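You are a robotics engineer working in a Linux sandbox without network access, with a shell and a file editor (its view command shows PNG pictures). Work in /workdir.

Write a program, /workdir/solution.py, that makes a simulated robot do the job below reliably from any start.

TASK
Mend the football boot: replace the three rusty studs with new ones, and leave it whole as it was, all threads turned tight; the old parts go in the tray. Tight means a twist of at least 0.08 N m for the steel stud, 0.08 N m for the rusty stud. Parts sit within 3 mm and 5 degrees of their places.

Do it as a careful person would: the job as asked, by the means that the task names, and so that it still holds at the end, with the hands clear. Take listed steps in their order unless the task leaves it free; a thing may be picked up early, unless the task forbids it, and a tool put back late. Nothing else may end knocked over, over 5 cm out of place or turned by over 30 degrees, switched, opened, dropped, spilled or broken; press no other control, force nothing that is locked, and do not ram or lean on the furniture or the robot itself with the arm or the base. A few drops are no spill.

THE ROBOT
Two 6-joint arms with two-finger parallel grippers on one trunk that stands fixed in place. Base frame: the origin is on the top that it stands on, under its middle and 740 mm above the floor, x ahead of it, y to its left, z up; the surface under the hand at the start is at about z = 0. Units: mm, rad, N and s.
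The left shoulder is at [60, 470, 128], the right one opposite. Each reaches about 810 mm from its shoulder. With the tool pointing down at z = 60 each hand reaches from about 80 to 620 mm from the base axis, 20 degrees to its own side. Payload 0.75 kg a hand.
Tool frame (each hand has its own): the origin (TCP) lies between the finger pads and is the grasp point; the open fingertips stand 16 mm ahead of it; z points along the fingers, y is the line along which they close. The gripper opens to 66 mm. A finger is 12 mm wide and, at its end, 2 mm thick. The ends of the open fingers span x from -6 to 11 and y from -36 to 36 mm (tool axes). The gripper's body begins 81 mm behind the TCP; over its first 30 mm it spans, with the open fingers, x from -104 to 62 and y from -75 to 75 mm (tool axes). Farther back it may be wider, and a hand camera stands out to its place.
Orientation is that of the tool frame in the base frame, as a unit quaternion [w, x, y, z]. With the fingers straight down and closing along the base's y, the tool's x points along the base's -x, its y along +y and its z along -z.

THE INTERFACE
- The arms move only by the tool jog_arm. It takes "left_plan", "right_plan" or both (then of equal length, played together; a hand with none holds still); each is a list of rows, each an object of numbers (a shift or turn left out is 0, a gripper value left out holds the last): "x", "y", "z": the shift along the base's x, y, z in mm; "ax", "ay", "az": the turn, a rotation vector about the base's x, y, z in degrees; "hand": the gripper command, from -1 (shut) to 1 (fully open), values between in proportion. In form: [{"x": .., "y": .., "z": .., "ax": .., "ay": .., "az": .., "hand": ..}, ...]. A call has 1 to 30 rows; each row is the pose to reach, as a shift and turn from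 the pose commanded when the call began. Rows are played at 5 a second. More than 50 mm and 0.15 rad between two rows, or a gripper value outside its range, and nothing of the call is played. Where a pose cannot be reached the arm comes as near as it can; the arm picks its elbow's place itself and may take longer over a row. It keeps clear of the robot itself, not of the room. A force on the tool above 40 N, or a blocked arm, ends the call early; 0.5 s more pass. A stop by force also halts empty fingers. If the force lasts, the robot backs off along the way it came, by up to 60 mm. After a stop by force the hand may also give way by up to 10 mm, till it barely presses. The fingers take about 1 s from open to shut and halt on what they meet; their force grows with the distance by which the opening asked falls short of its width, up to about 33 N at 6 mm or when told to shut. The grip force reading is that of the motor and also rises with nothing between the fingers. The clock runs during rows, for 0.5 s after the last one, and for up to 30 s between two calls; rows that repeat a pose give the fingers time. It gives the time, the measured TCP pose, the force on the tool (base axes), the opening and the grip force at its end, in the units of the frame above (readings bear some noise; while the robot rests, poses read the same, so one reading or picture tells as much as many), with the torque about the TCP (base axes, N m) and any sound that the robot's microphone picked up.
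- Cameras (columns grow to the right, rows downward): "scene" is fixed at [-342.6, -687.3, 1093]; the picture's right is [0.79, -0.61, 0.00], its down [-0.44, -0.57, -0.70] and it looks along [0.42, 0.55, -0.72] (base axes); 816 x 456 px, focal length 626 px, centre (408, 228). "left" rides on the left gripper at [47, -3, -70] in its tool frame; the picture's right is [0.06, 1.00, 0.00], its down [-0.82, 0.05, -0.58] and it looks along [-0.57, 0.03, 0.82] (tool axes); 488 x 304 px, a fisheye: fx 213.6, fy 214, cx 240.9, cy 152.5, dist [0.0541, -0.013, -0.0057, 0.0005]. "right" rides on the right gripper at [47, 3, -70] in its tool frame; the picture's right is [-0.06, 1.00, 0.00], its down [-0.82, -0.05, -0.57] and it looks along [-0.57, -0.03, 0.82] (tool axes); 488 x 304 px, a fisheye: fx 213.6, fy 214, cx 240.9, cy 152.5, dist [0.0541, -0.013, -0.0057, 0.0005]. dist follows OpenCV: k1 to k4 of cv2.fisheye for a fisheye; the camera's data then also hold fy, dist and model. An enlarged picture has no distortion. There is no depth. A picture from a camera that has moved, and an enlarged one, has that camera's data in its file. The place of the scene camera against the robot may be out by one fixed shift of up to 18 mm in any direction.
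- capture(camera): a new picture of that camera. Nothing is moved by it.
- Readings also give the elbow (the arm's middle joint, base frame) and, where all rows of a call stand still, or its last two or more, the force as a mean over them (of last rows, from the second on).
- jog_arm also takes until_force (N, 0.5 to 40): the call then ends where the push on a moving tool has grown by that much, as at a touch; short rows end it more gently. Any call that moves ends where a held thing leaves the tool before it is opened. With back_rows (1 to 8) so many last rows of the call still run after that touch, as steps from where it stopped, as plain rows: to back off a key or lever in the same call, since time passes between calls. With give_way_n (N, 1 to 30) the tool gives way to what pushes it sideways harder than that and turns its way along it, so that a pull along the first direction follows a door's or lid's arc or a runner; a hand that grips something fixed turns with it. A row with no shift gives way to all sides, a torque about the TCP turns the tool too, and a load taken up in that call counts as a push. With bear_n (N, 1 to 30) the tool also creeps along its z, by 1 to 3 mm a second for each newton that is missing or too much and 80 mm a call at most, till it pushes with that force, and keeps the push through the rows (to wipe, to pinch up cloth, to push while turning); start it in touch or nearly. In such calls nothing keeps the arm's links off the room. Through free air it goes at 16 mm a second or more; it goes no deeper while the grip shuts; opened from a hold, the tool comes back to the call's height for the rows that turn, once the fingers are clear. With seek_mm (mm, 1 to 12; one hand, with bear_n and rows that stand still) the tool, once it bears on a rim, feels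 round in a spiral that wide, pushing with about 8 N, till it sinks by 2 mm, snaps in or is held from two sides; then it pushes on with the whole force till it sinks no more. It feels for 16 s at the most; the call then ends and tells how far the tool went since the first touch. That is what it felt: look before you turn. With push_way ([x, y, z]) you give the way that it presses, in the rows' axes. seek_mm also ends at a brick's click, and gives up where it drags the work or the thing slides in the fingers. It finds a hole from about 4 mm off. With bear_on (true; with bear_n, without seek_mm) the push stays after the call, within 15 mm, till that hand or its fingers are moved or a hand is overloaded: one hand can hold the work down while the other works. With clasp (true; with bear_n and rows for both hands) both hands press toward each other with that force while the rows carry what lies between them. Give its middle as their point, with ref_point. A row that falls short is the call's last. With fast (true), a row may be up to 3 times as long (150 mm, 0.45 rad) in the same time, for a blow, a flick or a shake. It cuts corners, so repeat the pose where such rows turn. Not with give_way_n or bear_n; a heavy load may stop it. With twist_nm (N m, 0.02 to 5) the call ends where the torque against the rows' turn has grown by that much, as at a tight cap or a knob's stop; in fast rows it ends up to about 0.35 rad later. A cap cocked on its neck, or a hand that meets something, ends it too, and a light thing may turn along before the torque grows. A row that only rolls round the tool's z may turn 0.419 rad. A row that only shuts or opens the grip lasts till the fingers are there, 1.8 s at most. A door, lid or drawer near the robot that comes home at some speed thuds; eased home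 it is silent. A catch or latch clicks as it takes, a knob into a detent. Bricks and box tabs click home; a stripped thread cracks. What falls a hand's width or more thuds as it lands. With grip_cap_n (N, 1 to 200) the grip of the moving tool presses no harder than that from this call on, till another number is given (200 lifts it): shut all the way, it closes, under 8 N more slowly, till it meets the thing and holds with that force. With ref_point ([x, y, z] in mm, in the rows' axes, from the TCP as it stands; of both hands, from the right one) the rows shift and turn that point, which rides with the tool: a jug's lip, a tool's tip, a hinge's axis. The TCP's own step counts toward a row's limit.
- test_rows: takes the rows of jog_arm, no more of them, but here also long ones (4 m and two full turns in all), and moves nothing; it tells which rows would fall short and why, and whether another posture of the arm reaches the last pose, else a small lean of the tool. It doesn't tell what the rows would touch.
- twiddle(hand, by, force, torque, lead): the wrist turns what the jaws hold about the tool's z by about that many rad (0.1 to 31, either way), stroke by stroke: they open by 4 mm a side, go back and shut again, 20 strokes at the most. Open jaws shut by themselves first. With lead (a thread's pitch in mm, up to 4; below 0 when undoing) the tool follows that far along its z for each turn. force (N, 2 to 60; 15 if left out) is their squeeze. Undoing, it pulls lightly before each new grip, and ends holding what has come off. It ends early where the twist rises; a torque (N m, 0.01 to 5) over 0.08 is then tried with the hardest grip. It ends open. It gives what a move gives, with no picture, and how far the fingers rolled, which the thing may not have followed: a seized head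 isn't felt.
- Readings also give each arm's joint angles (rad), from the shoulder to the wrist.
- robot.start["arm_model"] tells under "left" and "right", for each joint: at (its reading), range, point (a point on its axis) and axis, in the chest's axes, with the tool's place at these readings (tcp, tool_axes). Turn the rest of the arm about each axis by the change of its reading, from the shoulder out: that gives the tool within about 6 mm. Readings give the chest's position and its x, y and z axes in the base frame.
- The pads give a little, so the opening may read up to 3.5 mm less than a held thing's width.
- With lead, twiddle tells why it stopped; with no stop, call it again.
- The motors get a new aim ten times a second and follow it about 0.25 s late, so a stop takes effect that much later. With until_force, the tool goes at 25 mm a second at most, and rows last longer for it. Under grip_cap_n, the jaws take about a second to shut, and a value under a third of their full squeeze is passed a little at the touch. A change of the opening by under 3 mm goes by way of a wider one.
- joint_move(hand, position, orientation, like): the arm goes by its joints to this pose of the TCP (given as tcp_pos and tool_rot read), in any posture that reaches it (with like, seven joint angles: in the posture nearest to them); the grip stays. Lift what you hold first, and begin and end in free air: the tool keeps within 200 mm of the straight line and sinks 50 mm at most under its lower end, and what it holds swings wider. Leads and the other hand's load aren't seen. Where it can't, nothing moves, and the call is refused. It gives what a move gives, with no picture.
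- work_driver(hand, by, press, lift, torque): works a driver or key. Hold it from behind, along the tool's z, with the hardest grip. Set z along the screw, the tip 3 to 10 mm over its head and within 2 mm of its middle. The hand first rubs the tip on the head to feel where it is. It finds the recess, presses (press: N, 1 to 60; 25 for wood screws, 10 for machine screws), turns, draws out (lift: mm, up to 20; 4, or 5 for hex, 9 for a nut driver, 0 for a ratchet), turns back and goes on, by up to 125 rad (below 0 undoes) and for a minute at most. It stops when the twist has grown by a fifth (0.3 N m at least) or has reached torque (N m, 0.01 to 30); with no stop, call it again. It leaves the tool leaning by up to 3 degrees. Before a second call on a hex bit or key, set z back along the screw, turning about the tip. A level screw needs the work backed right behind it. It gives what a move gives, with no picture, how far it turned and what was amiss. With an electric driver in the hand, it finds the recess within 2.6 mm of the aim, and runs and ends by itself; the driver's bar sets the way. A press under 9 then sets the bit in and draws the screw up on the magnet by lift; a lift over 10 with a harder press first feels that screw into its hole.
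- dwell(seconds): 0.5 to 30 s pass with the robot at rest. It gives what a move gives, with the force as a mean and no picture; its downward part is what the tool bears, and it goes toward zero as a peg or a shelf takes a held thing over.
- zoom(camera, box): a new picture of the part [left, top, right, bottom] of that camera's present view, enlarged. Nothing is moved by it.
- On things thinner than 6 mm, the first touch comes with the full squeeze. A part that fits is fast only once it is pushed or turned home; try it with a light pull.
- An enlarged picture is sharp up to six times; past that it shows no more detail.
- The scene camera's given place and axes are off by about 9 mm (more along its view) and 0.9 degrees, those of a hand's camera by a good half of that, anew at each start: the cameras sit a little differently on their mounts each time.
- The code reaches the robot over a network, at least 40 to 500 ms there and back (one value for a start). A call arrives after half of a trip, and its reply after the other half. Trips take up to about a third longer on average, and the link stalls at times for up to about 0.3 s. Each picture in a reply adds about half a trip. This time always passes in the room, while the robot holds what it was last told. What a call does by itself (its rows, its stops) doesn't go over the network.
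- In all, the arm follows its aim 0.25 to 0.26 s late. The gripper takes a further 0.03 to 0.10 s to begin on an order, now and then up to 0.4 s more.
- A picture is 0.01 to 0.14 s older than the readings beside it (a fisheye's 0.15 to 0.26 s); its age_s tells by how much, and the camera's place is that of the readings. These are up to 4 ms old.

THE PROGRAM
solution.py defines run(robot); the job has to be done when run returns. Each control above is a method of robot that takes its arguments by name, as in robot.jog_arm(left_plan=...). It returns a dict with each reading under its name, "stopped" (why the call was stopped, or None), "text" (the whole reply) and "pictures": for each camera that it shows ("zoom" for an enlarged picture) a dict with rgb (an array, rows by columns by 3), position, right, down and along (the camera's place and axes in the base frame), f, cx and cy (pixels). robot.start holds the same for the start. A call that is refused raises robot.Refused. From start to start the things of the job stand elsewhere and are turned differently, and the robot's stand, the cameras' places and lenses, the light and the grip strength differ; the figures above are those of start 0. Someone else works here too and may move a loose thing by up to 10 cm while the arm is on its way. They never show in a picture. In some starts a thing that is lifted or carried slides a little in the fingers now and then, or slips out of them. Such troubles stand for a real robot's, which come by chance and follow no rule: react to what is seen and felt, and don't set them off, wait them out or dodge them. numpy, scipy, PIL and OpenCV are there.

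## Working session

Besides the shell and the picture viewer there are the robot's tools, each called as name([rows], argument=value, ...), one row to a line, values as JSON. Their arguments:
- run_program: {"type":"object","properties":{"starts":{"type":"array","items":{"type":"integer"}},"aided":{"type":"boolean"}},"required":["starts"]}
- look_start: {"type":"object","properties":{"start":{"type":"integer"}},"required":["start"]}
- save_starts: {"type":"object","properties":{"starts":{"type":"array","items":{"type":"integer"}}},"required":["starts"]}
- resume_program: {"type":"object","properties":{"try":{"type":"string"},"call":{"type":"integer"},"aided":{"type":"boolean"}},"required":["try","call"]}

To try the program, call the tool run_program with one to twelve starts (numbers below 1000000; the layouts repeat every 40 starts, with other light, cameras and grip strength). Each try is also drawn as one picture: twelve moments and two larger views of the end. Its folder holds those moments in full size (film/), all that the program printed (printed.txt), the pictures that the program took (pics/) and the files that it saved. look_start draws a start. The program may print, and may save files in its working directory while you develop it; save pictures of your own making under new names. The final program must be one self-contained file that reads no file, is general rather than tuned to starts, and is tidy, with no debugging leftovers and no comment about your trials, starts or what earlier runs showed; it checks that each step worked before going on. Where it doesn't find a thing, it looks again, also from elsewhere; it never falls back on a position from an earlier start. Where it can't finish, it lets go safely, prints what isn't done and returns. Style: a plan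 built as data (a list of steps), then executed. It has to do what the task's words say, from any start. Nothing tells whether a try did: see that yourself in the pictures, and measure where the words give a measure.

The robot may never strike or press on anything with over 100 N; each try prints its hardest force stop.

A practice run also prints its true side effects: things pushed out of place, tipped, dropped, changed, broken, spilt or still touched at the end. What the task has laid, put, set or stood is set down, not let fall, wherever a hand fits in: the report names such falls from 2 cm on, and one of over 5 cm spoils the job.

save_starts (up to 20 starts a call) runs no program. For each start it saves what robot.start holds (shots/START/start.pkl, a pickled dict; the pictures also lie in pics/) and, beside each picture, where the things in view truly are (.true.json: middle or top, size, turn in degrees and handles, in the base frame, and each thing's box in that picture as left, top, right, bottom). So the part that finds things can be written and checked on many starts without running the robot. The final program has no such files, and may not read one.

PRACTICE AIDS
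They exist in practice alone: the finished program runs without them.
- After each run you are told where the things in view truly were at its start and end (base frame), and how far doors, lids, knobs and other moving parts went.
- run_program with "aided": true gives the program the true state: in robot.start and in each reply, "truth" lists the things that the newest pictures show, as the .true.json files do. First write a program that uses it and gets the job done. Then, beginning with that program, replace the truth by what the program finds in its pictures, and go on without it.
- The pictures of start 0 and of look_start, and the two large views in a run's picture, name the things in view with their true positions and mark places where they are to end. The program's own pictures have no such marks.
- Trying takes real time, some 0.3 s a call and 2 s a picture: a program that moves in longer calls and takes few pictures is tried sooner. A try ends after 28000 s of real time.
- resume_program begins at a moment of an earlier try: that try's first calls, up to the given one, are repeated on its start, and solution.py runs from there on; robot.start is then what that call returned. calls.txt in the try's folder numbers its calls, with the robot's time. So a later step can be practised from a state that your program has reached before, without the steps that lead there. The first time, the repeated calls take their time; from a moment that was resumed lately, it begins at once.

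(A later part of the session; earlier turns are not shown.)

```bash
cd /workdir && cat k_60_look.py k_70_hands.py
```

```text
# ---------------------------------------------------------------------------------------------
# Moving about and looking around.
# ---------------------------------------------------------------------------------------------

OLD_STUDS = 3
SURE, CLEAR = 0.66, 0.77      # the scores from which a stud counts as seen, and its pose as beyond doubt


class Lookout:
    """The two arms and what is known of the table. One arm is out at a time, the other one waits aside."""

    def __init__(self, robot):
        self.arms = [Arm(robot, "right"), Arm(robot, "left")]
        self.room = Room([arm.chain.shoulder for arm in self.arms])
        self.out = list(self.arms)
        self.sureness = {"tray": 0.0, "block": 0.0}
        self.seen_in_tray = 0
        self.last_seen = None     # where to look first for what is missing

    # -- moving

    def travel(self, arm, joints):
        """Takes an arm to these joint angles through free air."""
        for other in [other for other in self.out if other is not arm]:
            self.park(other)
        self.out = [arm]
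        try:
            self.go(arm, joints)
        except NoWay:
            self.go(arm, arm.parked)
            self.go(arm, joints)

    def go(self, arm, joints):
        stops = self.room.way(arm, joints)
        if stops is None:
            raise NoWay(f"the {arm.name} arm finds no free way")
        path = [q for a, b in zip(stops, stops[1:]) for q in np.linspace(a, b, arm.rows_between(a, b) + 1)[1:]]
        if not arm.follow(path):
            raise Trouble(f"the {arm.name} arm was stopped: {arm.stopped}")

    def park(self, arm):
        self.go(arm, arm.parked)
        self.out = [other for other in self.out if other is not arm]

    def viewpoint(self, arm, target, eyes, costs=0.0, without=None):
        """The cheapest joint angles that put the camera at one of `eyes`, with the target clear of the fingers."""
        axes = axes_along(target - eyes)[:, None] @ AROUND[::2, :3, :3] @ turn([0, 19 if arm.hold is None else 10, 0])
        joints = arm.joints_for(pose(axes, eyes[:, None] - axes @ arm.mount[:3, 3]))
        cost = norm((joints - arm.joints) * [0.3, 0.3, 0.3, 0.3, 0.3, 0.15]) + 0.5 * np.abs(joints[..., 3])
        cost = np.where(arm.chain.slack(joints) > 0.08, cost + np.reshape(costs, (-1, 1)), np.inf)
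        if self.room.surveyed and target[2] < SOLE_TOP:
            cost[~self.room.in_sight(eyes, target, without)] = np.inf
        joints, cost = joints.reshape(-1, 6), cost.ravel()
        order = np.argsort(cost)[:np.isfinite(cost).sum()]
        for first in range(0, len(order), 100):
            some = order[first:first + 100]
            free = some[self.room.clearance(arm, joints[some], FULL_OPENING, load=arm.hold) > 15]
            if len(free):
                return joints[free[0]]
        return None

    def look_from(self, arm, target, eye, without=None):
        """Aims an arm's camera at the target, from `eye` or as near to it as it gets."""
        shifts = np.stack(np.meshgrid(*[np.arange(-135, 136, 45)] * 2, [0, 25, 50]), axis=-1).reshape(-1, 3)
        joints = self.viewpoint(arm, np.asarray(target, float), np.add(eye, shifts), norm(shifts) / 40, without)
        try:
            if joints is not None:
                self.travel(arm, joints)
        except NoWay:
            return False
        return joints is not None

    # -- the boot, which also shows each arm what its readings are off by

    def fix(self, arm, points=SOLE_UPPER):
        """Looks at these points of the boot and corrects the arm's idea of where it is.

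        Returns the shot, and where the boot then lies by that arm's reckoning.
        """
        room = self.room
        tight = [stud.socket for stud in room.studs if stud.tight]
        if room.surveyed:
            shot = arm.look_at(apply(room.boot, points))
            found, share, covariance = fit_boot(shot, room.boot, tight, room.bare_sockets())
            for x, y in ((6, 0), (-6, 0), (0, 6), (0, -6)) if share < 0.75 else ():
                guess = shifted(room.boot, shot.camera[:3, :3] @ [x, y, 0])
                other = fit_boot(shot, guess, tight, room.bare_sockets())
                found, share, covariance = other if other[1] > share else (found, share, covariance)
        else:
            shot = arm.look_at(apply(room.boot, points), 25)
            found, share, covariance = search_boot(shot)
        eye = inv(found) @ shot.camera
        DBG('fix', arm, shot, eye @ inv(arm.mount), share, covariance, tight, room)
        if share < 0.65:
            return None, None
        arm.fixes.append((arm.read, eye, covariance))
        arm.error = least_squares(arm.misfit, arm.error, loss="soft_l1", args=(room.boot,)).x
        shot.camera = arm.tool @ arm.mount
        return shot, shot.camera @ inv(eye)

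    def ready(self):
        for arm in self.arms:
            arm.take_aim()
            arm.grip(FULL_OPENING)
            self.park(arm)
        for arm in self.arms:
            arm.calibrate_camera()
            for x, y in ((330, 380), (250, 300), (380, 470), (400, 300)):
                place = np.array([x, -arm.chain.sign * y, 0])
                if arm.mount_fit < 0.9 and self.look_from(arm, place, place + 385 * UP):
                    arm.calibrate_camera()
            if arm.mount_fit < 0.7:
                raise Trouble(f"the {arm.name} camera did not make out its fingers")

    def find_boot(self):
        arm = self.arms[0]
        for x, y in ((220, 0), (280, -60), (160, -60), (240, 120), (240, -200)):
            if not self.look_from(arm, [x + 10, y + 20, SOLE_TOP], [x, y - 70, 420]):
                continue
            found, share, _ = search_boot(arm.picture([94, 2, 394, 302]))
            if share > 0.7:
                self.room.boot = on_table(*apply(found, SOLE_TOP * UP)[:2], yaw_of(found))
                return
        raise Trouble("the boot was not found")

    def learn_arms(self):
        """Views the boot from several sides with each arm, and settles where it is and what is rusty."""
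        room, reds = self.room, []
        room.studs = [Stud(room.standing_in(k, 0), False, k) for k in ALL_SOCKETS]
        middle = apply(room.boot, [0, 0, SOLE_TOP])
        for arm in self.arms:
            arm.fixes = []
            for x, y in ((0, 60), (-110, 110), (90, 130), (-20, 200), (0, -20), (60, 60), (-60, 40)):
                eye = np.r_[middle[:2] + [x, -arm.chain.sign * y], 385]
                if len(arm.fixes) < 4 and self.look_from(arm, middle, eye):
                    shot, boot = self.fix(arm)
                    if shot is not None:
                        reds.append([redness(shot, apply(boot, seat(k) + rings([[2, 21]], 8))) for k in ALL_SOCKETS])
            if len(arm.fixes) < 2:
                raise Trouble(f"the {arm.name} camera did not make out the boot")
        count = len(Arm.ERROR_SPREAD)
        x = np.r_[self.arms[0].error, self.arms[1].error, room.boot[:2, 3], yaw_of(room.boot)]
        x = least_squares(lambda x: np.concatenate([arm.misfit(x[k * count:(k + 1) * count], on_table(*x[-3:]))
                                                    for k, arm in enumerate(self.arms)]), x, loss="soft_l1").x
        self.arms[0].error, self.arms[1].error, room.boot = x[:count], x[count:-3], on_table(*x[-3:])
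        red = np.nanmedian(reds, axis=0)
        room.studs = [Stud(room.standing_in(k, 0), red[k] > np.nanmin(red) + 0.5, k) for k in ALL_SOCKETS]
        if sum(stud.rusty for stud in room.studs) != OLD_STUDS:
            raise Trouble("the rusty studs were not told from the others")

    # -- the table

    def stud_near(self, place, within):
        near = [stud for stud in self.room.studs if norm(place - stud.middle) < within]
        return min(near, key=lambda stud: norm(place - stud.middle), default=None)

    def close_look(self, arm, middle, rusty, within, guesses, plane=UP, known=()):
        """Enlarges a place; how sure it is that a stud rests within so many mm of it, and that stud's frame."""
        shot = arm.look_at(around(middle, within + 20), 0)
        shot.hide_things([*self.room.in_front_of(middle), *known])
        if not shot.sees(shot.project(middle), 20):
            return 0.0, None
        paints = Paints(shot, arm.table_tint, 1.5)
        sure, frame = find_stud(shot, paints.rust if rusty else paints.grey, guesses, within, plane=plane)
        DBG('stud', arm, shot, sure, frame)
        return sure, frame

    def wide_look(self, arm):
        shot = arm.picture([114, 0, 374, 260])
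        shot.hide_things(self.room.in_front_of(np.zeros(3)))
        paints = Paints(shot, arm.table_tint)
        arm.table_tint = paints.table_tint
        DBG('wide', arm, shot, self.room)
        return shot, paints

    def scan(self, arm):
        """Takes in the tray, the block and the loose studs that the camera has before it."""
        room = self.room
        shot, paints = self.wide_look(arm)
        for name, paint, enough in (("tray", paints.red, 0.55), ("block", paints.wood, 0.75)):
            sure, frame = find_box(shot, paint, *BOXES[name])
            DBG('box', arm, name, '%.2f' % sure, frame is not None and frame[:3, 3])
            better = self.sureness[name] < enough and sure > max(self.sureness[name], 0.25)
            if better or name == "tray" and sure > enough:
                self.sureness[name] = sure
                setattr(room, name, on_table(*frame[:2, 3], yaw_of(frame)))
                if name == "tray":
                    room.studs = [stud for stud in room.studs if not stud.in_tray]
        self.note_studs(arm, shot, paints)
        self.seen_in_tray = max(self.seen_in_tray, sum(stud.in_tray and stud.rusty for stud in room.studs))
        return shot, paints

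    def note_studs(self, arm, shot, paints):
        """Looks closely wherever a stud seems to have come or gone."""
        room, eye, spots = self.room, shot.camera[:3, 3], []
        for pixel, rusty in stud_spots(shot, paints):
            place = shot.on_level(pixel, STUD_MIDDLE + room.level(shot.on_level(pixel, 25)))
            if angle(eye - place, UP) < 40 and not lies_over(place, room.boot @ PLATE, PLATE_HALF):
                spots.append((place, rusty))
        for stud in [stud for stud in room.studs if stud.middle[2] < SOLE_TOP]:
            in_view = shot.sees(shot.project(stud.middle + rings([[18, 0]], 8)), 8).all()
            if in_view and angle(eye - stud.middle, UP) < 30 and room.in_sight(eye[None], stud.middle, stud)[0]:
                if all(norm(place - stud.middle) > 14 for place, _ in spots):
                    spots.append((stud.middle, stud.rusty))
                    room.studs.remove(stud)
        for place, rusty in spots:
            if self.stud_near(place, 9) is None:
                sure, frame = self.close_look(arm, place, rusty, 8, all_restings(np.r_[place[:2], room.level(place)]))
                known = self.stud_near(apply(frame, STUD_MIDDLE * UP), 15.5) if sure > SURE else None
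                if sure > (SURE if known is None else CLEAR):
                    room.studs = [stud for stud in room.studs if stud is not known] + [known or Stud(frame, rusty)]
                    room.studs[-1].frame, room.studs[-1].in_tray = frame, room.in_tray(place)

    def scan_sole(self, arm):
        """Takes in studs that have fallen onto the sole or into a socket."""
        room = self.room
        shot, boot = self.fix(arm)
        if shot is None:
            return
        unsure = [k for k in room.bare_sockets() if hole_is_covered(shot, boot, k)]
        known = [apply(boot, BOSS + seat(k)) for k in ALL_SOCKETS if k not in unsure]
        known += [apply(stud.frame, STUD_HEAD) for stud in room.studs if stud.middle[2] > SOLE_TOP]
        shot.hide_things([*known, apply(boot, STRAP_BODY)])
        for place, rusty in sole_spots(shot, Paints(shot, arm.table_tint), boot):
            sockets = {k: room.standing_in(k, boot=boot) for k in unsure if norm(apply(boot, seat(k)) - place) < 20}
            if self.stud_near(place, 15) is None:
                guesses = all_restings(np.r_[place[:2], SOLE_TOP]) + list(sockets.values())
                sure, frame = self.close_look(arm, place, rusty, 12, guesses, known=known)
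                if sure > SURE and self.stud_near(apply(frame, STUD_MIDDLE * UP), 15.5) is None:
                    stud = Stud(frame, rusty)
                    for k, standing in sockets.items():
                        if norm(stud.middle - apply(standing, STUD_MIDDLE * UP)) < 7 and angle(frame[:3, 2], UP) < 15:
                            stud.frame, stud.socket = room.standing_in(k), k
                    room.studs.append(stud)

    def look_down_at(self, arm, place, height):
        """Scans the table, or the sole, around a place from this far above it, if the arm gets a view of it."""
        on_sole = place[2] > SOLE_TOP - 1
        place = place if on_sole else place * [1, 1, 0]
        there = self.look_from(arm, place if on_sole else place + 40 * UP, place + height * UP)
        if there:
            if arm.stud is None:
                arm.grip(FULL_OPENING)
            (self.scan_sole if on_sole else self.scan)(arm)
        return there

    def tray_is_there(self, arm):
        """Whether what shows of the tray's place is red, and what shows of its surroundings is not."""
        shot, paints = self.wide_look(arm)
        flat = np.stack(np.meshgrid(*[np.linspace(-1.6, 1.6, 33)] * 2), axis=-1).reshape(-1, 2)
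        local = apply(inv(shot.camera) @ self.room.tray, np.c_[flat, np.full(len(flat), 2)] * TRAY_HALF)
        at = shot.pixels(local)
        shown = shot.sees(at) & (local[:, 2] > 0)
        column, row = at[shown].astype(int).T
        red, extent = (paints.red + paints.rust)[row, column] > 0.5, np.abs(flat[shown]).max(axis=1)
        wrong = np.sum(~red[extent < 0.75]) + np.sum(red[extent > 1.3])
        DBG('traycheck', arm, np.sum(extent < 0.75), np.sum(~red[extent < 0.75]), np.sum(extent > 1.3), np.sum(red[extent > 1.3]))
        return wrong < 8

    def survey(self):
        """Looks over the whole table from above."""
        room, (x, y) = self.room, self.room.boot[:2, 3]
        right, left = self.arms
        views = []
        for arm, x, y in ((left, x - 110, 230), (left, x + 100, 230), (right, x + 100, y - 20),
                          (right, x - 100, y - 20), (right, 150, -230), (right, 340, -250), (right, 230, -420)):
            if self.look_from(arm, [x, y, 0], [x, y, 385]):
                views.append(self.scan(arm))
        room.leaflet = find_leaflet(*zip(*views))
        room.surveyed, self.last_seen = True, room.boot[:3, 3]


# ---------------------------------------------------------------------------------------------
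# Handling studs.
# ---------------------------------------------------------------------------------------------

class Hands(Lookout):

    def __init__(self, robot):
        super().__init__(robot)
        self.attempt = None     # the arm and the pose of its tool at which the present step grips or lets go

    def shut_on(self, arm, stud):
        arm.grip(0)
        if not STUD_WIDTHS[0] < arm.opening < BOSS_WIDTH:
            DBG('at', arm, 'gripped', arm.tool)
            if arm.opening <= STUD_WIDTHS[0]:
                self.lose(stud)
                arm.headroom = 0.0
            elif stud.socket is not None:
                arm.headroom = min(arm.headroom + 1.5, 4.5)
            raise Trouble("the fingers missed the stud")

    def socket_fix(self, arm, socket, bare=False):
        """Where the boot lies by the arm's reckoning, from a look at this socket and its surroundings."""
        shot, boot = self.fix(arm, seat(socket) + rings([[85, 0]], 12))
        if boot is None:
            raise Trouble("the sole was not made out from near")
        if bare and hole_is_covered(shot, boot, socket):
            self.last_seen = apply(boot, seat(socket))
            raise Trouble("something covers the socket")
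        return boot

    def see_held(self, arm, pushed=False):
        """Finds how the stud sits in the fingers. It may have slid; it seldom turns there unless it is pushed."""
        shot = arm.look_at(apply(arm.tool, around(apply(arm.hold, STUD_MIDDLE * UP), 22)), 0, hide_load=False)
        tool, paints, band = arm.tool, Paints(shot, arm.table_tint, 1.5), pose(place=apply(arm.hold, STUD_BAND * UP))

        def find(slants, leeway):
            guesses = [tool @ band @ pose(turn([0, slant, 0])) @ inv(band) @ arm.hold for slant in slants]
            return find_stud(shot, paints.rust if arm.stud.rusty else paints.grey, guesses, 5, tool[:3, :3],
                             (3, 0.5, 3, 0.2, leeway, 0.2), None)

        sure, frame = find([0], 0.2)
        if pushed or sure < CLEAR:
            other = find(range(-45, 46, 5), 6)
            sure, frame = other if other[0] > sure + (0 if pushed else 0.06) else (sure, frame)
        DBG('held', arm, shot, sure, frame)
        if sure < 0.55:
            raise Trouble("the stud in the fingers was not made out")
        arm.hold = inv(tool) @ frame

    def see_loose(self, arm, stud):
        """The frame of a stud that the open fingers are about to take, by the arm's reckoning."""
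        if stud.socket is not None:
            return self.room.standing_in(stud.socket, THREAD_LENGTH + arm.headroom, self.socket_fix(arm, stud.socket))
        place, middle, axis = stud.middle, pose(place=stud.middle), stud.frame[:3, 2]
        guesses = [middle @ pose(turn([0, 0, yaw])) @ inv(middle) @ stud.frame for yaw in range(-20, 21, 10)]
        sure, frame = self.close_look(arm, place, stud.rusty, 12, guesses, None)
        if sure < CLEAR:
            guesses = all_restings(np.r_[place[:2], self.room.level(place)])
            other = self.close_look(arm, place, stud.rusty, 12, guesses, None)
            sure, frame = other if other[0] > sure + 0.06 else (sure, frame)
        if sure < SURE - 0.08:
            self.lose(stud)
            raise Trouble("a stud is not where it was")
        stud.frame = frame
        if angle(axis, frame[:3, 2]) > 35 or abs(angle(axis, UP) - angle(frame[:3, 2], UP)) > 15:
            self.attempt = None
            raise Trouble("a stud lies otherwise than it seemed")
        return frame

    def lose(self, stud):
        if stud in self.room.studs:
            self.room.studs.remove(stud)
        self.last_seen = stud.middle

    def lift_off(self, arm, stud, frame):
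        """Tries the gripped stud with a light pull, and lifts it if it is free."""
        low = arm.tool
        arm.slide(shifted(low, 9 * UP), 3)
        DBG('at', arm, 'pulled', low)
        if arm.tool[2, 3] < low[2, 3] + 2.5 or not arm.holds_stud:
            arm.take_aim()
            return False
        self.room.studs.remove(stud)
        arm.stud, arm.hold = stud, inv(low) @ frame
        stud.socket, stud.threaded = None, False
        arm.slide(shifted(low, HOVER * UP), 10)
        self.see_held(arm)
        return True

    def let_go(self, arm):
        """Opens the fingers without pushing the stud aside, and draws them back."""
        arm.take_aim()
        arm.grip(OPENING)
        arm.stud = arm.hold = None
        DBG('at', arm, 'released', arm.tool)
        arm.slide(backed_off(arm.tool), 10)

    def come_to_grip(self, arm, stud, tool, opening):
        """Sets the open fingers about a loose stud. Returns its frame by the arm's reckoning."""
        if stud not in self.room.studs:
            raise Trouble("a stud is not where it was")
        hold = inv(tool) @ stud.frame
        self.attempt = arm, tool
        arm.grip(opening)
        self.travel(arm, arm.joints_for(backed_off(tool)))
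        tool = lined_up(tool, hold, self.see_loose(arm, stud))
        arm.slide(backed_off(tool, 22), 10)
        frame = self.see_loose(arm, stud)
        arm.ease_in(lined_up(tool, hold, frame))
        return frame

    def pick(self, arm, stud, slant):
        """Picks a loose stud off the table or out of a socket."""
        tool = cheapest(*reaches(self.room, arm, stud.frame, hold_at(slant)[None], stud))
        frame = self.come_to_grip(arm, stud, tool, OPENING)
        self.shut_on(arm, stud)
        if not self.lift_off(arm, stud, frame):
            stud.threaded = stud.socket is not None
            raise Trouble("the stud did not come along")

    def drag(self, arm, stud, tool, move):
        """Pinches a stud that has no room for a good grip, and drags it into the open."""
        self.come_to_grip(arm, stud, tool, PINCH_OPENING)
        self.room.shunned.append(self.attempt)     # should the stud stay behind, the next pinch is another one
        self.lose(stud)
        low = arm.tool
        try:
            arm.grip(0, grip_cap_n=10)
            DBG('at', arm, 'pinched', low)
            if arm.opening > 4:
                self.last_seen = self.last_seen + move[:3]
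                arm.slide(shifted(low, DRAG_HEIGHT * UP), 3)
                arm.slide(shifted(moved_by(low, move), DRAG_HEIGHT * UP), 5, until_force=15)
                DBG('at', arm, 'dragged', moved_by(low, move))
                arm.slide(shifted(arm.tool, (low[2, 3] - arm.tool[2, 3]) * UP), 3)
        finally:
            arm.take_aim()
            arm.grip(PINCH_OPENING, grip_cap_n=200)
        arm.slide(backed_off(arm.tool), 10)

    def stands_fast(self, arm):
        """Whether the held stud stays put when it is pushed down and to three sides."""
        middle, places = arm.tool, []
        for push in rings([[4, -3]], 3):
            arm.slide(shifted(middle, push))
            places.append((arm.tool @ arm.hold)[:3, 3])
            if norm(np.ptp(places, axis=0)) > 1.8:
                break
        DBG('yield', arm, np.ptp(places, axis=0))
        return norm(np.ptp(places, axis=0)) <= 1.8

    def put_in(self, arm, socket):
        """Stands the held stud in a socket, on the start of its thread."""
        room, stud = self.room, arm.stud
        tool = cheapest(*reaches(room, arm, room.standing_in(socket), arm.hold[None]))
        self.attempt = arm, tool
        self.travel(arm, arm.joints_for(shifted(tool, HOVER * UP)))
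        for attempt in range(4):
            for height in (14, 4):
                self.see_held(arm, attempt > 0 and height > 4)
                place = room.standing_in(socket, boot=self.socket_fix(arm, socket, height > 4))
                tool = lined_up(arm.tool, arm.hold, shifted(place, height * UP))
                arm.slide(tool, 0.6 * height)
            arm.settle(tool, 1.0, 4, arm.hold[:3, 3])
            DBG('at', arm, 'above', tool)
            arm.slide(shifted(tool, -6.5 * UP), 1.2, until_force=22)
            DBG('at', arm, 'pressed', shifted(tool, -4 * UP))
            fast = self.stands_fast(arm)
            off = apply(inv(place), (arm.tool @ arm.hold)[:3, 3])
            DBG('off', arm, off)
            if fast and norm(off[:2]) < 4:
                stud.frame, stud.socket = room.standing_in(socket), socket
                room.studs.append(stud)
                return self.let_go(arm)
            arm.take_aim()
            arm.slide(shifted(arm.tool, HOVER * UP), 10)
        raise Trouble("the stud does not find the hole")

    def come_to_lay(self, arm, places, most_tilt=180.0):
        """Carries the held stud to just above the best of these places; returns the tool's pose with the stud down."""
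        self.see_held(arm)
        tool = cheapest(*layings(self.room, arm, arm.hold, places, most_tilt))
        self.attempt = arm, tool
        self.travel(arm, arm.joints_for(shifted(tool, HOVER * UP)))
        return tool

    def set_down(self, arm, tool):
        """Lowers the held stud till it touches, lets go and looks where it has come to rest."""
        arm.slide(shifted(tool, 10 * UP), 10)
        for _ in range(3):
            arm.slide(shifted(tool, -8 * UP), 3, until_force=4)
            DBG('at', arm, 'laid', tool)
            if arm.tool[2, 3] < tool[2, 3] + 6:
                break
        self.last_seen, self.attempt = (arm.tool @ arm.hold)[:3, 3], None
        self.let_go(arm)
        self.look_down_at(arm, self.last_seen, 260)

    def lay_in_tray(self, arm):
        room, before = self.room, self.seen_in_tray
        self.look_down_at(arm, room.tray[:3, 3], 330)
        tool = self.come_to_lay(arm, apply(room.tray, TRAY_PLACES))
        if not self.tray_is_there(arm):
            self.last_seen, room.tray, self.sureness["tray"] = room.tray[:3, 3], None, 0.0
            raise Trouble("the tray is not where it was")
        self.set_down(arm, tool)
        if self.seen_in_tray <= before:
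            raise Trouble("the stud does not show in the tray")

    def lay_aside(self, arm):
        """Sets the held stud down on an open part of the table, and not upside down, to be gripped anew."""
        places = np.array([[x, -arm.chain.sign * y, 0] for x in range(120, 421, 50) for y in range(0, 401, 50)], float)
        self.set_down(arm, self.come_to_lay(arm, places[self.room.distance(places + STUD_MIDDLE * UP) > 45], 135))

    def come_to_turn(self, arm, socket, last_joint):
        """Sets the open fingers about a socket's stud, from straight above."""
        room = self.room
        tool = turning_pose(arm, room.standing_in(socket, 0), last_joint)
        self.attempt = arm, tool
        arm.grip(OPENING)
        self.travel(arm, arm.joints_for(backed_off(tool)))
        tool = turning_pose(arm, room.standing_in(socket, arm.headroom, self.socket_fix(arm, socket)), last_joint)
        arm.slide(backed_off(tool, 22))
        arm.ease_in(tool)
        return tool

    def turn_back(self, arm, tool):
        """Opens the fingers, centres them if the stroke has drawn them aside, and rolls them back to this pose."""
        arm.grip(OPENING)
        for _ in range(3):
            aside = (arm.tool - tool)[:3, 3]
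            if norm(aside) < 4:
                arm.roll(arm.chain.sign * (arm.joints_for(tool)[5] - arm.joints[5]))
                return arm.settle(tool, 1.5)
            DBG('aside', arm, aside)
            arm.slide(shifted(arm.tool, -aside), 3, until_force=12)
        raise Trouble("the fingers have run off the stud")

    def unscrew(self, arm, socket):
        """Turns a stud out and lifts it off."""
        stud = self.room.stud_in(socket)
        tool = self.come_to_turn(arm, socket, arm.chain.sign * STROKE / 2)
        sure_strokes, stud.tight = 6 * stud.tight, False
        for stroke in range(12):
            self.shut_on(arm, stud)
            arm.roll(-STROKE)
            if stroke >= sure_strokes and self.lift_off(arm, stud, lined_under(arm.tool, tool)):
                return
            self.turn_back(arm, tool)
        raise Trouble("the stud does not come out")

    def height_of(self, arm, socket):
        """How far a stud stands out of its socket, as seen from near."""
        home = self.room.standing_in(socket, 0, self.socket_fix(arm, socket))
        shot = arm.look_at(apply(home, around(STUD_MIDDLE * UP, 24)), 0)
        fits = [fit_stud(shot, shifted(home, height * UP), np.eye(3), (0.2, 0.2, 2, 0.1, 0.1, 0.1), with_shank=False)
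                for height in (0, 2.5, 5)]
        frame, share = max(fits, key=lambda fit: fit[1])
        DBG('stud', arm, shot, share, frame)
        DBG('height', arm, apply(inv(home), frame[:3, 3]))
        return apply(inv(home), frame[:3, 3])[2] if share > 0.5 else np.nan

    def screw_in(self, arm, socket):
        """Turns a stud home and tight."""
        stud = self.room.stud_in(socket)
        tool = self.come_to_turn(arm, socket, -arm.chain.sign * STROKE / 2)
        stud.threaded, seated = True, False
        for _ in range(18):
            self.shut_on(arm, stud)
            if seated:
                arm.roll(1.0, 0.1)
            else:
                arm.slide(shifted(arm.tool, -2 * UP))
                stopped = not arm.roll(STROKE, twist_nm=0.11)
            twist = -arm.moment @ arm.tool[:3, 2]
            DBG('rolled', arm, tool, twist)
            arm.take_aim()
            if seated and twist > 0.13:
                break
            seated = not seated and (stopped or twist > 0.12)
            self.turn_back(arm, tool)
        else:
            raise Trouble("the stud does not get tight")
        arm.grip(OPENING)
        arm.slide(backed_off(arm.tool), 10)
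        if not self.height_of(arm, socket) < 1.5:
            raise Trouble("the stud is not home")
        stud.tight, stud.frame = True, self.room.standing_in(socket, 0)


def lined_under(tool, turning):
    """The frame of a stud that stands loose in its socket under the turning tool."""
    return pose(place=np.r_[apply(tool, [0, 0, TIP])[:2], turning[2, 3] - TIP - TURNING_HEIGHT + THREAD_LENGTH])
```

```bash
cd /workdir && cat k_80_plan.py k_90_job.py; cat pl.py st.py t32.py x_5.py x_dbg.py
```

```text
# ---------------------------------------------------------------------------------------------
# The plan: a list of steps, each a verb of Hands with its arguments.
# ---------------------------------------------------------------------------------------------

class Planner:
    """Finds the cheapest way to take the old studs to the tray and new ones to the sockets.

    Where one arm cannot do it all, it stands the stud in a bare socket and the other arm goes on.
    Costs are tables with a row for each arm and a column for each of SLANTS; a last column is for a stud now held.
    """

    TRAY, HANDOVER, AWKWARD, ASIDE, LEFT_UNDONE = "tray", 6.0, 18.0, 25.0, 1000.0

    def __init__(self, room, arms):
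        self.arms = arms
        self.open = [k for k in ALL_SOCKETS if not (room.stud_in(k) and room.stud_in(k).done)]
        self.studs = [stud for stud in room.studs + [arm.stud for arm in arms] if stud and not stud.done]
        self.free = frozenset(room.bare_sockets())
        self.loose = [stud for stud in self.studs if stud.socket is None and (stud.rusty or self.open or stud.on_sole)]
        if any(map(self.holder, self.studs)):
            self.loose = []
        self.wanted = [stud for stud in self.loose if (room.tray is not None if stud.rusty else self.free)]
        self.present, self.room = room, copy.copy(room)
        full = self.room
        full.studs = [stud for stud in room.studs if stud.socket not in self.open]
        full.studs += [Stud(room.standing_in(k), False, k) for k in self.open]
        self.costs, self.turning = {}, {}
        for k in self.open:
            self.costs[k] = self.gripping(full.stud_in(k))
            strokes = [turning_pose(arm, room.standing_in(k, 0), np.linspace(-1, 1, 13) * STROKE / 2) for arm in arms]
            self.turning[k] = np.array([cost_of(full, arm, tools, full.stud_in(k)).max()
                                        for arm, tools in zip(arms, strokes)])
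        self.costs[self.TRAY] = np.full((len(arms), 1), np.inf)
        for row, arm in enumerate(arms) if room.tray is not None else ():
            self.costs[self.TRAY][row] = layings(full, arm, HOLDS[0], apply(room.tray, TRAY_PLACES))[1].min()
        for stud in self.studs:
            self.costs[stud] = self.first_grip(stud)

    def gripping(self, stud, frame=None):
        frame, room = stud.frame if frame is None else frame, self.present if stud.on_sole else self.room
        holds = [np.concatenate([HOLDS, [HOLDS[0] if arm.hold is None else arm.hold]]) for arm in self.arms]
        return np.array([reaches(room, arm, frame, some, stud)[1].min(axis=1) for arm, some in zip(self.arms, holds)])

    def first_grip(self, stud):
        cost, holder = np.full((len(self.arms), len(SLANTS) + 1), np.inf), self.holder(stud)
        if holder is not None:
            cost[self.arms.index(holder), -1] = 0 if stud.rusty or holds_squarely(holder.hold) else np.inf
        elif stud.threaded:
            cost[:, 0] = self.turning[stud.socket]
        else:
            cost[:, :-1] = (self.gripping(stud) if stud.socket is None else self.costs[stud.socket])[:, :-1]
        return cost

    def holder(self, stud):
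        return next((arm for arm in self.arms if arm.stud is stud), None)

    def leg(self, stud, source, goal):
        """Carries a stud from where it is, or from a socket, to a socket or the tray."""
        cost = self.costs[source] + self.costs[goal]
        if source is not stud:
            cost[:, -1] = np.inf
        row, column = np.unravel_index(cost.argmin(), cost.shape)
        arm = self.arms[row]
        steps = [("lay_in_tray", arm) if goal == self.TRAY else ("put_in", arm, goal)]
        if source is stud and stud.threaded:
            steps.insert(0, ("unscrew", arm, stud.socket))
        elif column < len(SLANTS):
            steps.insert(0, ("pick", arm, stud, SLANTS[column]))
        return cost.min() + self.HANDOVER, steps

    def route(self, stud, goal, free):
        """The cost and the steps of the best way for one stud, by way of any of the free sockets."""
        routes = [(0.0, [])] if goal == stud.socket else []
        for count in range(3):
            for between in itertools.permutations(free, count):
                stops = (stud, *between, goal)
                costs, steps = zip(*(self.leg(stud, a, b) for a, b in zip(stops, stops[1:])))
                routes.append((sum(costs), sum(steps, [])))
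        cost, steps = min(routes, key=lambda route: route[0])
        if goal == self.TRAY:
            return cost, steps
        return cost + self.turning[goal].min(), steps + [("screw_in", self.arms[self.turning[goal].argmin()], goal)]

    def best(self, studs, free):
        """The cost and the steps of the best order: a held stud first, then the old ones, then the new ones."""
        first = [stud for stud in studs if self.holder(stud)] or [stud for stud in studs if stud.rusty] or studs
        plans = [] if first else [(self.LEFT_UNDONE * len(free), [])]
        for stud in first:
            others, sockets = [other for other in studs if other is not stud], free | {stud.socket} - {None}
            for goal in [self.TRAY] if stud.rusty else sockets:
                cost, steps = self.route(stud, goal, sockets - {goal})
                if np.isfinite(cost):
                    more_cost, more_steps = self.best(others, sockets - {goal})
                    plans.append((cost + more_cost, steps + more_steps))
            if not plans:
                more_cost, more_steps = self.best(others, free)
                steps = [("lay_aside", self.holder(stud))] if self.holder(stud) else more_steps
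                plans.append((self.LEFT_UNDONE + more_cost, steps))
        return min(plans, key=lambda plan: plan[0])

    def first_legs(self, stud, grips):
        """What the cheapest way on costs after each way of gripping a loose stud. It may be laid aside at a price."""
        goals = [self.TRAY, *self.free] if stud.rusty else self.open
        onward = functools.reduce(np.minimum, (self.costs[goal] for goal in goals), self.ASIDE)
        return (grips + onward)[:, :-1] + self.HANDOVER

    def dragging(self, stud):
        """The step that drags a loose stud to a better place, if it needs that and there is one."""
        room = self.present if stud.on_sole else self.room
        least, steps = min(self.first_legs(stud, self.costs[stud]).min(), self.LEFT_UNDONE), []
        if least > self.AWKWARD + self.ASIDE * stud.on_sole:
            cost, tool, arm = min(((*best_pinch(room, arm, stud), arm) for arm in self.arms), key=lambda way: way[0])
            moves, costs = drags(room, arm, stud, tool) if np.isfinite(cost) else ([], [])
            for move, more in zip(moves, costs):
                after = self.first_legs(stud, self.gripping(stud, moved_by(tool, move) @ inv(tool) @ stud.frame)).min()
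                if (cost + more) / 2 + min(after, 50) < least:
                    least, steps = (cost + more) / 2 + min(after, 50), [("drag", arm, stud, tool, move)]
        return steps

    def taking_up(self, stud):
        """The step that picks a loose stud up; where it goes is planned when it is in the hand."""
        cost = self.first_legs(stud, self.costs[stud])
        row, column = np.unravel_index(cost.argmin(), cost.shape)
        return [("pick", self.arms[row], stud, SLANTS[column])] if np.isfinite(cost.min()) else []

    def steps(self):
        """The whole plan; or just its first step, where the rest depends on how that turns out."""
        for stud in sorted(self.loose, key=lambda stud: not stud.on_sole):
            steps = self.dragging(stud) or stud.on_sole and self.taking_up(stud)
            if steps:
                return steps
        return self.best(self.studs, self.free)[1] or next(filter(None, map(self.taking_up, self.wanted)), [])


# ---------------------------------------------------------------------------------------------
# The job.
# ---------------------------------------------------------------------------------------------

OPENING_STEPS = [("ready",), ("find_boot",), ("learn_arms",), ("survey",)]
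CLOSING_STEPS = [("recount_tray",)]
MOST_PLANS, MOST_SECOND_LOOKS = 40, 4


class Job(Hands):

    def __init__(self, robot):
        super().__init__(robot)
        self.counted = False     # whether the tray has been gone over since the last piece of work
        self.fruitless = []      # what was still missing after each search of the whole table
        self.second_looks = 0
        self.chance = np.random.default_rng(0)

    def recount_tray(self):
        """Forgets what the tray was seen to hold, and looks again."""
        if self.room.tray is not None:
            self.room.studs = [stud for stud in self.room.studs if not stud.in_tray]
            self.seen_in_tray, self.last_seen = 0, self.room.tray[:3, 3]
        self.search()
        self.counted = True

    def look_anew(self, stud):
        """Forgets a loose stud that no hand seems to get at, and looks for it from another place."""
        self.second_looks += 1
        self.lose(stud)
        self.last_seen = self.last_seen + np.r_[self.chance.uniform(-80, 80, 2), 0]
        self.search()

    def missing(self):
        """How many old and how many new studs are not accounted for, and whether the tray is not."""
        studs = [stud for stud in self.room.studs + [arm.stud for arm in self.arms] if stud is not None]
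        old = self.seen_in_tray + sum(stud.rusty and not stud.in_tray for stud in studs)
        new = sum(not stud.rusty for stud in studs)
        return max(0, OLD_STUDS - old), max(0, len(SOCKETS) - new), self.room.tray is None

    def search(self):
        """Looks over the table and the sole, first near the last mishap, till all that is needed has been found."""
        table = [[x, y, 0] for x in (-10, 110, 250, 390, 520) for y in range(-480, 361, 140)]
        sole = apply(self.room.boot, [[0, y, SOLE_TOP] for y in (-90, -30, 30, 90)])
        places = np.vstack([table, sole])
        places[:, :2] += self.chance.uniform(-30, 30, (len(places), 2))
        places = np.vstack([self.last_seen * [1, 1, 0], places])
        for place in places[np.argsort(norm(places - self.last_seen))]:
            if not any(self.missing()) or self.fruitless.count(self.missing()) >= 3:
                return
            for arm in sorted(self.arms, key=lambda arm: norm(arm.chain.shoulder - place) - 150 * (arm in self.out)):
                if self.look_down_at(arm, place, 330 - 0.6 * place[2]):
                    break
        self.fruitless.append(self.missing())

    def back_out(self):
        """After a mishap: notes a stud that is gone from the fingers, and takes the hands out of tight places."""
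        for arm in self.out:
            arm.take_aim()
            if arm.stud is not None and not arm.holds_stud:
                self.last_seen = apply(arm.tool, TIP * UP)
                arm.stud = arm.hold = self.attempt = None
            if arm.stud is None and 12 < arm.opening < OPENING - 2:
                arm.grip(OPENING)
            ways = [backed_off(arm.tool, HOVER), shifted(arm.tool, HOVER * UP)][::1 if arm.stud is None else -1]
            joints = arm.joints_for(np.array([arm.tool, *ways]))
            now, *gaps = self.room.clearance(arm, joints, arm.opening, load=arm.hold)
            ways = [way for way, gap in zip(ways, gaps) if gap > np.clip(now, -20, 5)]
            if now < 20 and ways:
                arm.slide(ways[0], 10)
        if self.attempt is not None:
            self.room.shunned.append(self.attempt)
        self.attempt = None

    def plan(self):
        """The steps to take next, from what is known now; none when nothing is left that can be done."""
        if not self.room.surveyed:
            return OPENING_STEPS
        self.search()
        planner = Planner(self.room, self.arms)
        steps = planner.steps()
        if not steps and self.second_looks < MOST_SECOND_LOOKS:
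            steps = [("look_anew", stud) for stud in planner.wanted]
        self.counted &= not steps
        return steps or ([] if self.counted else CLOSING_STEPS)

    def execute(self, steps):
        for verb, *arguments in steps:
            DBG('step', self.arms[0], self, verb, arguments)
            getattr(self, verb)(*arguments)
            self.attempt = None

    def work(self):
        """Plans and executes; after any mishap it backs out and plans anew."""
        mishap = False
        for _ in range(MOST_PLANS):
            try:
                if mishap:
                    mishap = False
                    self.back_out()
                steps = self.plan()
                DBG('plan', self.arms[0], steps)
                if not steps:
                    return
                self.execute(steps)
            except Exception as trouble:
                print("Planning anew:", trouble)
                DBG('TROUBLE', self.arms[0], trouble)
                mishap = True

    def clear_hands(self):
        """Sets down what is still held, and takes both arms aside."""
        steps = [("back_out",)] + [("lay_aside", arm) for arm in self.arms if arm.stud is not None]
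        for step in steps + [("park", arm) for arm in self.arms]:
            try:
                self.execute([step])
            except Exception as trouble:
                print("While clearing the hands:", trouble)

    def report(self):
        if not self.room.surveyed:
            return print("Not done: the boot was not made out, and nothing was changed")
        studs = [self.room.stud_in(socket) for socket in ALL_SOCKETS]
        faults = [(sum(stud is None for stud in studs), "sockets are empty"),
                  (sum(stud.rusty for stud in studs if stud), "old studs are still in the boot"),
                  (sum(not stud.rusty and not stud.tight for stud in studs if stud), "new studs are not tight"),
                  (OLD_STUDS - self.seen_in_tray, "old studs are not seen in the tray")]
        faults = [f"{count} {fault}" for count, fault in faults if count > 0]
        print("Not done: " + ", ".join(faults) if faults else "Done: the new studs are tight, the old ones in the tray")


def run(robot):
    job = Job(robot)
    job.work()
    job.clear_hands()
    job.report()
from feas import *
def name(st): return ' '.join((a.name[0] if isinstance(a,Arm) else 's' if isinstance(a,Stud) else 'T%s'%a[:3,2].round(1) if np.ndim(a)==2 else str(a)) for a in st).replace('lay_in_tray','TRAY').replace('unscrew','U').replace('screw_in','S').replace('put_in','in')
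rng=np.random.default_rng(int(sys.argv[1]))
for s in map(int,sys.argv[2:]) if len(sys.argv)>2 else range(40):
    arms,room,loose=world(s);arms=arms[::-1];room.block=room.boot@pose(place=[20,-275,0])
    for t in loose: room.studs.append(Stud(resting(t['centre'][:2]+[0],rng.uniform(0,360),min(RESTING_TILTS,key=lambda a:abs(a-t['tilt']))),False))
    t=time.time();p=Planner(room,arms);steps=p.steps();c=0
    print(s,len(loose),room.tray is not None,'%.0f %.1fs'%(c,time.time()-t),'; '.join(name(x) for x in steps))
from sv import *
import core
exec(open('x_dbg.py').read().replace("_log=open('log.txt','w')","_log=None"),core.__dict__)
def state(run,n): return core.load(Job,None,f'runs/{run}/s{n}.pkl')
def shots(run): return {n:(k,shot(d),e) for n,k,d,e in pickle.load(open(f'runs/{run}/shots.pkl','rb'))}
from st import *
import time
for run,n in (('045_start116',566),('045_start116',567),('045_start116',568)):
    b=state(run,n);room=b.room;arm=b.arms[0]
    tool=cheapest(*reaches(room,arm,room.standing_in(5),arm.hold[None]));goal=arm.joints_for(shifted(tool,HOVER*UP))
    print(arm.joints,goal,room.clearance(arm,np.array([arm.joints,goal]),arm.opening,load=arm.hold))
    t=time.time();print(room.way(arm,goal),time.time()-t)
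    q=arm.joints;print('to park',room.way(arm,arm.parked));arm.joints=arm.parked;print('from park',room.way(arm,goal))
_run=run
def run(robot):
    try: _run(Spy(robot))
    except Exception: P(traceback.format_exc());_print('CRASH')
    dump()

import pickle,os,time,traceback
np.set_printoptions(precision=1,suppress=True,linewidth=220)
_log=open('log.txt','w');_print=print;_n=[0];_shots=[];_slid=[]
def P(*a): _print(*a,file=_log,flush=True)
class Spy:
    def __init__(s,robot): s._r=robot;s.start=robot.start;s.Refused=robot.Refused;s.n=0;s.truth=[];s.time=0
    def __getattr__(s,k):
        f=getattr(s._r,k)
        def g(**kw):
            r=f(**kw);s.n+=1;s.truth=r.get('truth',s.truth);s.time=r.get('time',s.time)
            ex=[l for l in r['text'].split('\n') if l and not l.startswith(('left','right','chest','time','truth','stops so far'))]
            ex=[e[:150] for e in ex if e!=r.get('stopped')];st=r.get('stopped') or ''
            if k!='zoom' and (ex or st and 'as was asked' not in st and 'amount asked' not in st): P('   !',s.n,k,st[:170],ex)
            return r
        return g
def near_truth(arm,p,r=45):
    return [(t['name'][0],t['centre'],t['yaw'],t['tilt']) for t in arm.robot.truth if 'stud' in t['name'] and norm(np.array(t['centre'])-p)<r]
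def keep(kind,im):
    _n[0]+=1;os.makedirs('d',exist_ok=True);cv2.imwrite('d/%03d_%s.jpg'%(_n[0],kind),im,[1,92]);return _n[0]
def dots(im,shot,frame,edges,k):
    for pts,_,_ in edges:
        for p in shot.pixels(apply(frame,pts)):
            if shot.sees(p): cv2.circle(im,(int(p[0]*k),int(p[1]*k)),0,(0,255,255) if k==1 else (0,0,255),-1)
def slant_of(hold): return np.degrees(np.arctan2(-hold[..., 0, 2], -hold[..., 2, 2]))
def DBG(kind,arm,*a):
    if kind=='note': arm.force=np.array(a[0][arm.name+'_wrist_force']);return
    head='%d t%.0f %s %s'%(arm.robot.n,arm.robot.time,arm.name[0],kind)
    if kind=='fix':
        shot,seen,share,cov,tight,room=a;f=inv(seen@arm.mount);im=shot.rgb[...,::-1].copy()
        dots(im,shot,f,boot_outline(shot,f,tight,room.bare_sockets() if room.studs else ()),1);n=keep(kind,im)
        P(head,'#%d'%n,'%.2f'%share,pose_gap(arm.tool,room.boot@seen),np.sqrt(np.diag(cov)).round(2).tolist())
        _shots.append((n,kind,slim(shot),dict(seen=seen,tool=arm.tool,mount=arm.mount,boot=room.boot,hold=arm.hold,tight=tight,bare=room.bare_sockets(),truth=arm.robot.truth)))
    elif kind in('stud','held'):
        shot,sure,frame=a;f=inv(shot.camera)@frame;im=shot.rgb[...,::-1].copy();dots(im,shot,f,stud_outline(shot,f),1);n=keep(kind,im);m=apply(frame,[0,0,13]);h=inv(arm.tool)@frame
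        P(head,'#%d'%n,'%.2f'%sure,m,'tilt %.1f'%angle(frame[:3,2],UP),*(['band',apply(h,[0,0,10.5]),'slant %.1f side %.1f'%(slant_of(h),np.degrees(h[1,2]))] if kind=='held' else []),near_truth(arm,m,25))
        _shots.append((n,kind,slim(shot),dict(frame=frame,tool=arm.tool,mount=arm.mount,hold=arm.hold,truth=arm.robot.truth)))
    elif kind=='at':
        tag,tool=a;T=arm.tool;p=pose(place=[0,0,TIP])
        P(head,tag,pose_gap(tool@p,T@p)[:3],'q7 %.2f w %.1f'%(arm.joints[5],arm.opening),'F',arm.force,'Mz %.2f'%(arm.moment@T[:3,2]),near_truth(arm,apply(T,[0,0,TIP]),30))
    elif kind=='wide':
        shot,room=a;n=keep(kind,shot.rgb[...,::-1]);P(head,'#%d'%n);_shots.append((n,kind,slim(shot),dict(tray=room.tray,boot=room.boot,truth=arm.robot.truth,hold=arm.hold)))
    elif kind=='step':
        b,verb,args=a;P('=====',head,stepname((verb,*args)))
        if b.room.surveyed and verb not in('park','back_out'): save(b,'s%d'%arm.robot.n)
    elif kind=='rolled':
        if abs(a[1])>.09 or abs(arm.joints[5])<2.7: DBG('at',arm,'rolled',a[0])
    elif kind=='sliding': arm.was=(arm.at_rest,a[1],list(a[2]))
    elif kind=='slid': _slid.append((arm.robot.n,arm.name,*arm.was,arm.stopped,a[1],pose_gap(a[0],arm.tool),arm.joints,arm.force))
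    elif kind=='lag':
        if not arm.stopped and (norm(a[0][:3])>14 or norm(a[0][3:])>6) or arm.stopped=='it fell short': P(head,a[0],arm.stopped)
    elif kind=='TROUBLE':
        P(head,a[0])
        if not isinstance(a[0],Trouble): P(traceback.format_exc());_print('BUG')
    elif kind=='plan': P(head,'; '.join(stepname(x) for x in a[0]))
    else: P(head,*a)
def stepname(st): return ' '.join((a.name[0] if isinstance(a,Arm) else str(a.middle.round()) if isinstance(a,Stud) else 'T%s'%a[:3,2].round(1) if np.ndim(a)==2 else str(a)) for a in st)
def slim(shot):
    d=dict(shot.__dict__);d['rgb']=cv2.imencode('.png',shot.rgb)[1];d['hidden']=cv2.imencode('.png',shot.hidden)[1];return d
def dump(): pickle.dump(_slid,open('slid.pkl','wb'));pickle.dump(_shots,open('shots.pkl','wb'))
def save(b,tag):
    st=dict(b.__dict__);keepers=[(a,a.robot) for a in b.arms]
    for a in b.arms: a.robot=None
    open(tag+'.pkl','wb').write(pickle.dumps(_plain(st)))
    for a,r in keepers: a.robot=r
def _plain(o,memo=None):
    memo={} if memo is None else memo
    if id(o) in memo: return memo[id(o)]
    if type(o).__name__ in('Arm','Room','Stud','Shot','Kinematics'):
        d=memo[id(o)]={'__c':type(o).__name__};d.update({k:_plain(v,memo) for k,v in o.__dict__.items()});return d
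    if isinstance(o,dict): return {k:_plain(v,memo) for k,v in o.items()}
    if isinstance(o,(list,tuple)): return type(o)(_plain(v,memo) for v in o)
    return o
def _rich(o,memo):
    if id(o) in memo: return memo[id(o)]
    if isinstance(o,dict) and '__c' in o:
        c=globals()[o['__c']];x=memo[id(o)]=c.__new__(c);x.__dict__.update({k:_rich(v,memo) for k,v in o.items() if k!='__c'});return x
    if isinstance(o,dict): return {k:_rich(v,memo) for k,v in o.items()}
    if isinstance(o,(list,tuple)): return type(o)(_rich(v,memo) for v in o)
    return o
def load(cls,robot,f):
    b=cls.__new__(cls);b.__dict__.update(_rich(pickle.load(open(f,'rb')),{}))
    for a in b.arms:
        a.robot=robot
        if robot is not None: a.note(robot.start);a.take_aim()
    return b
```

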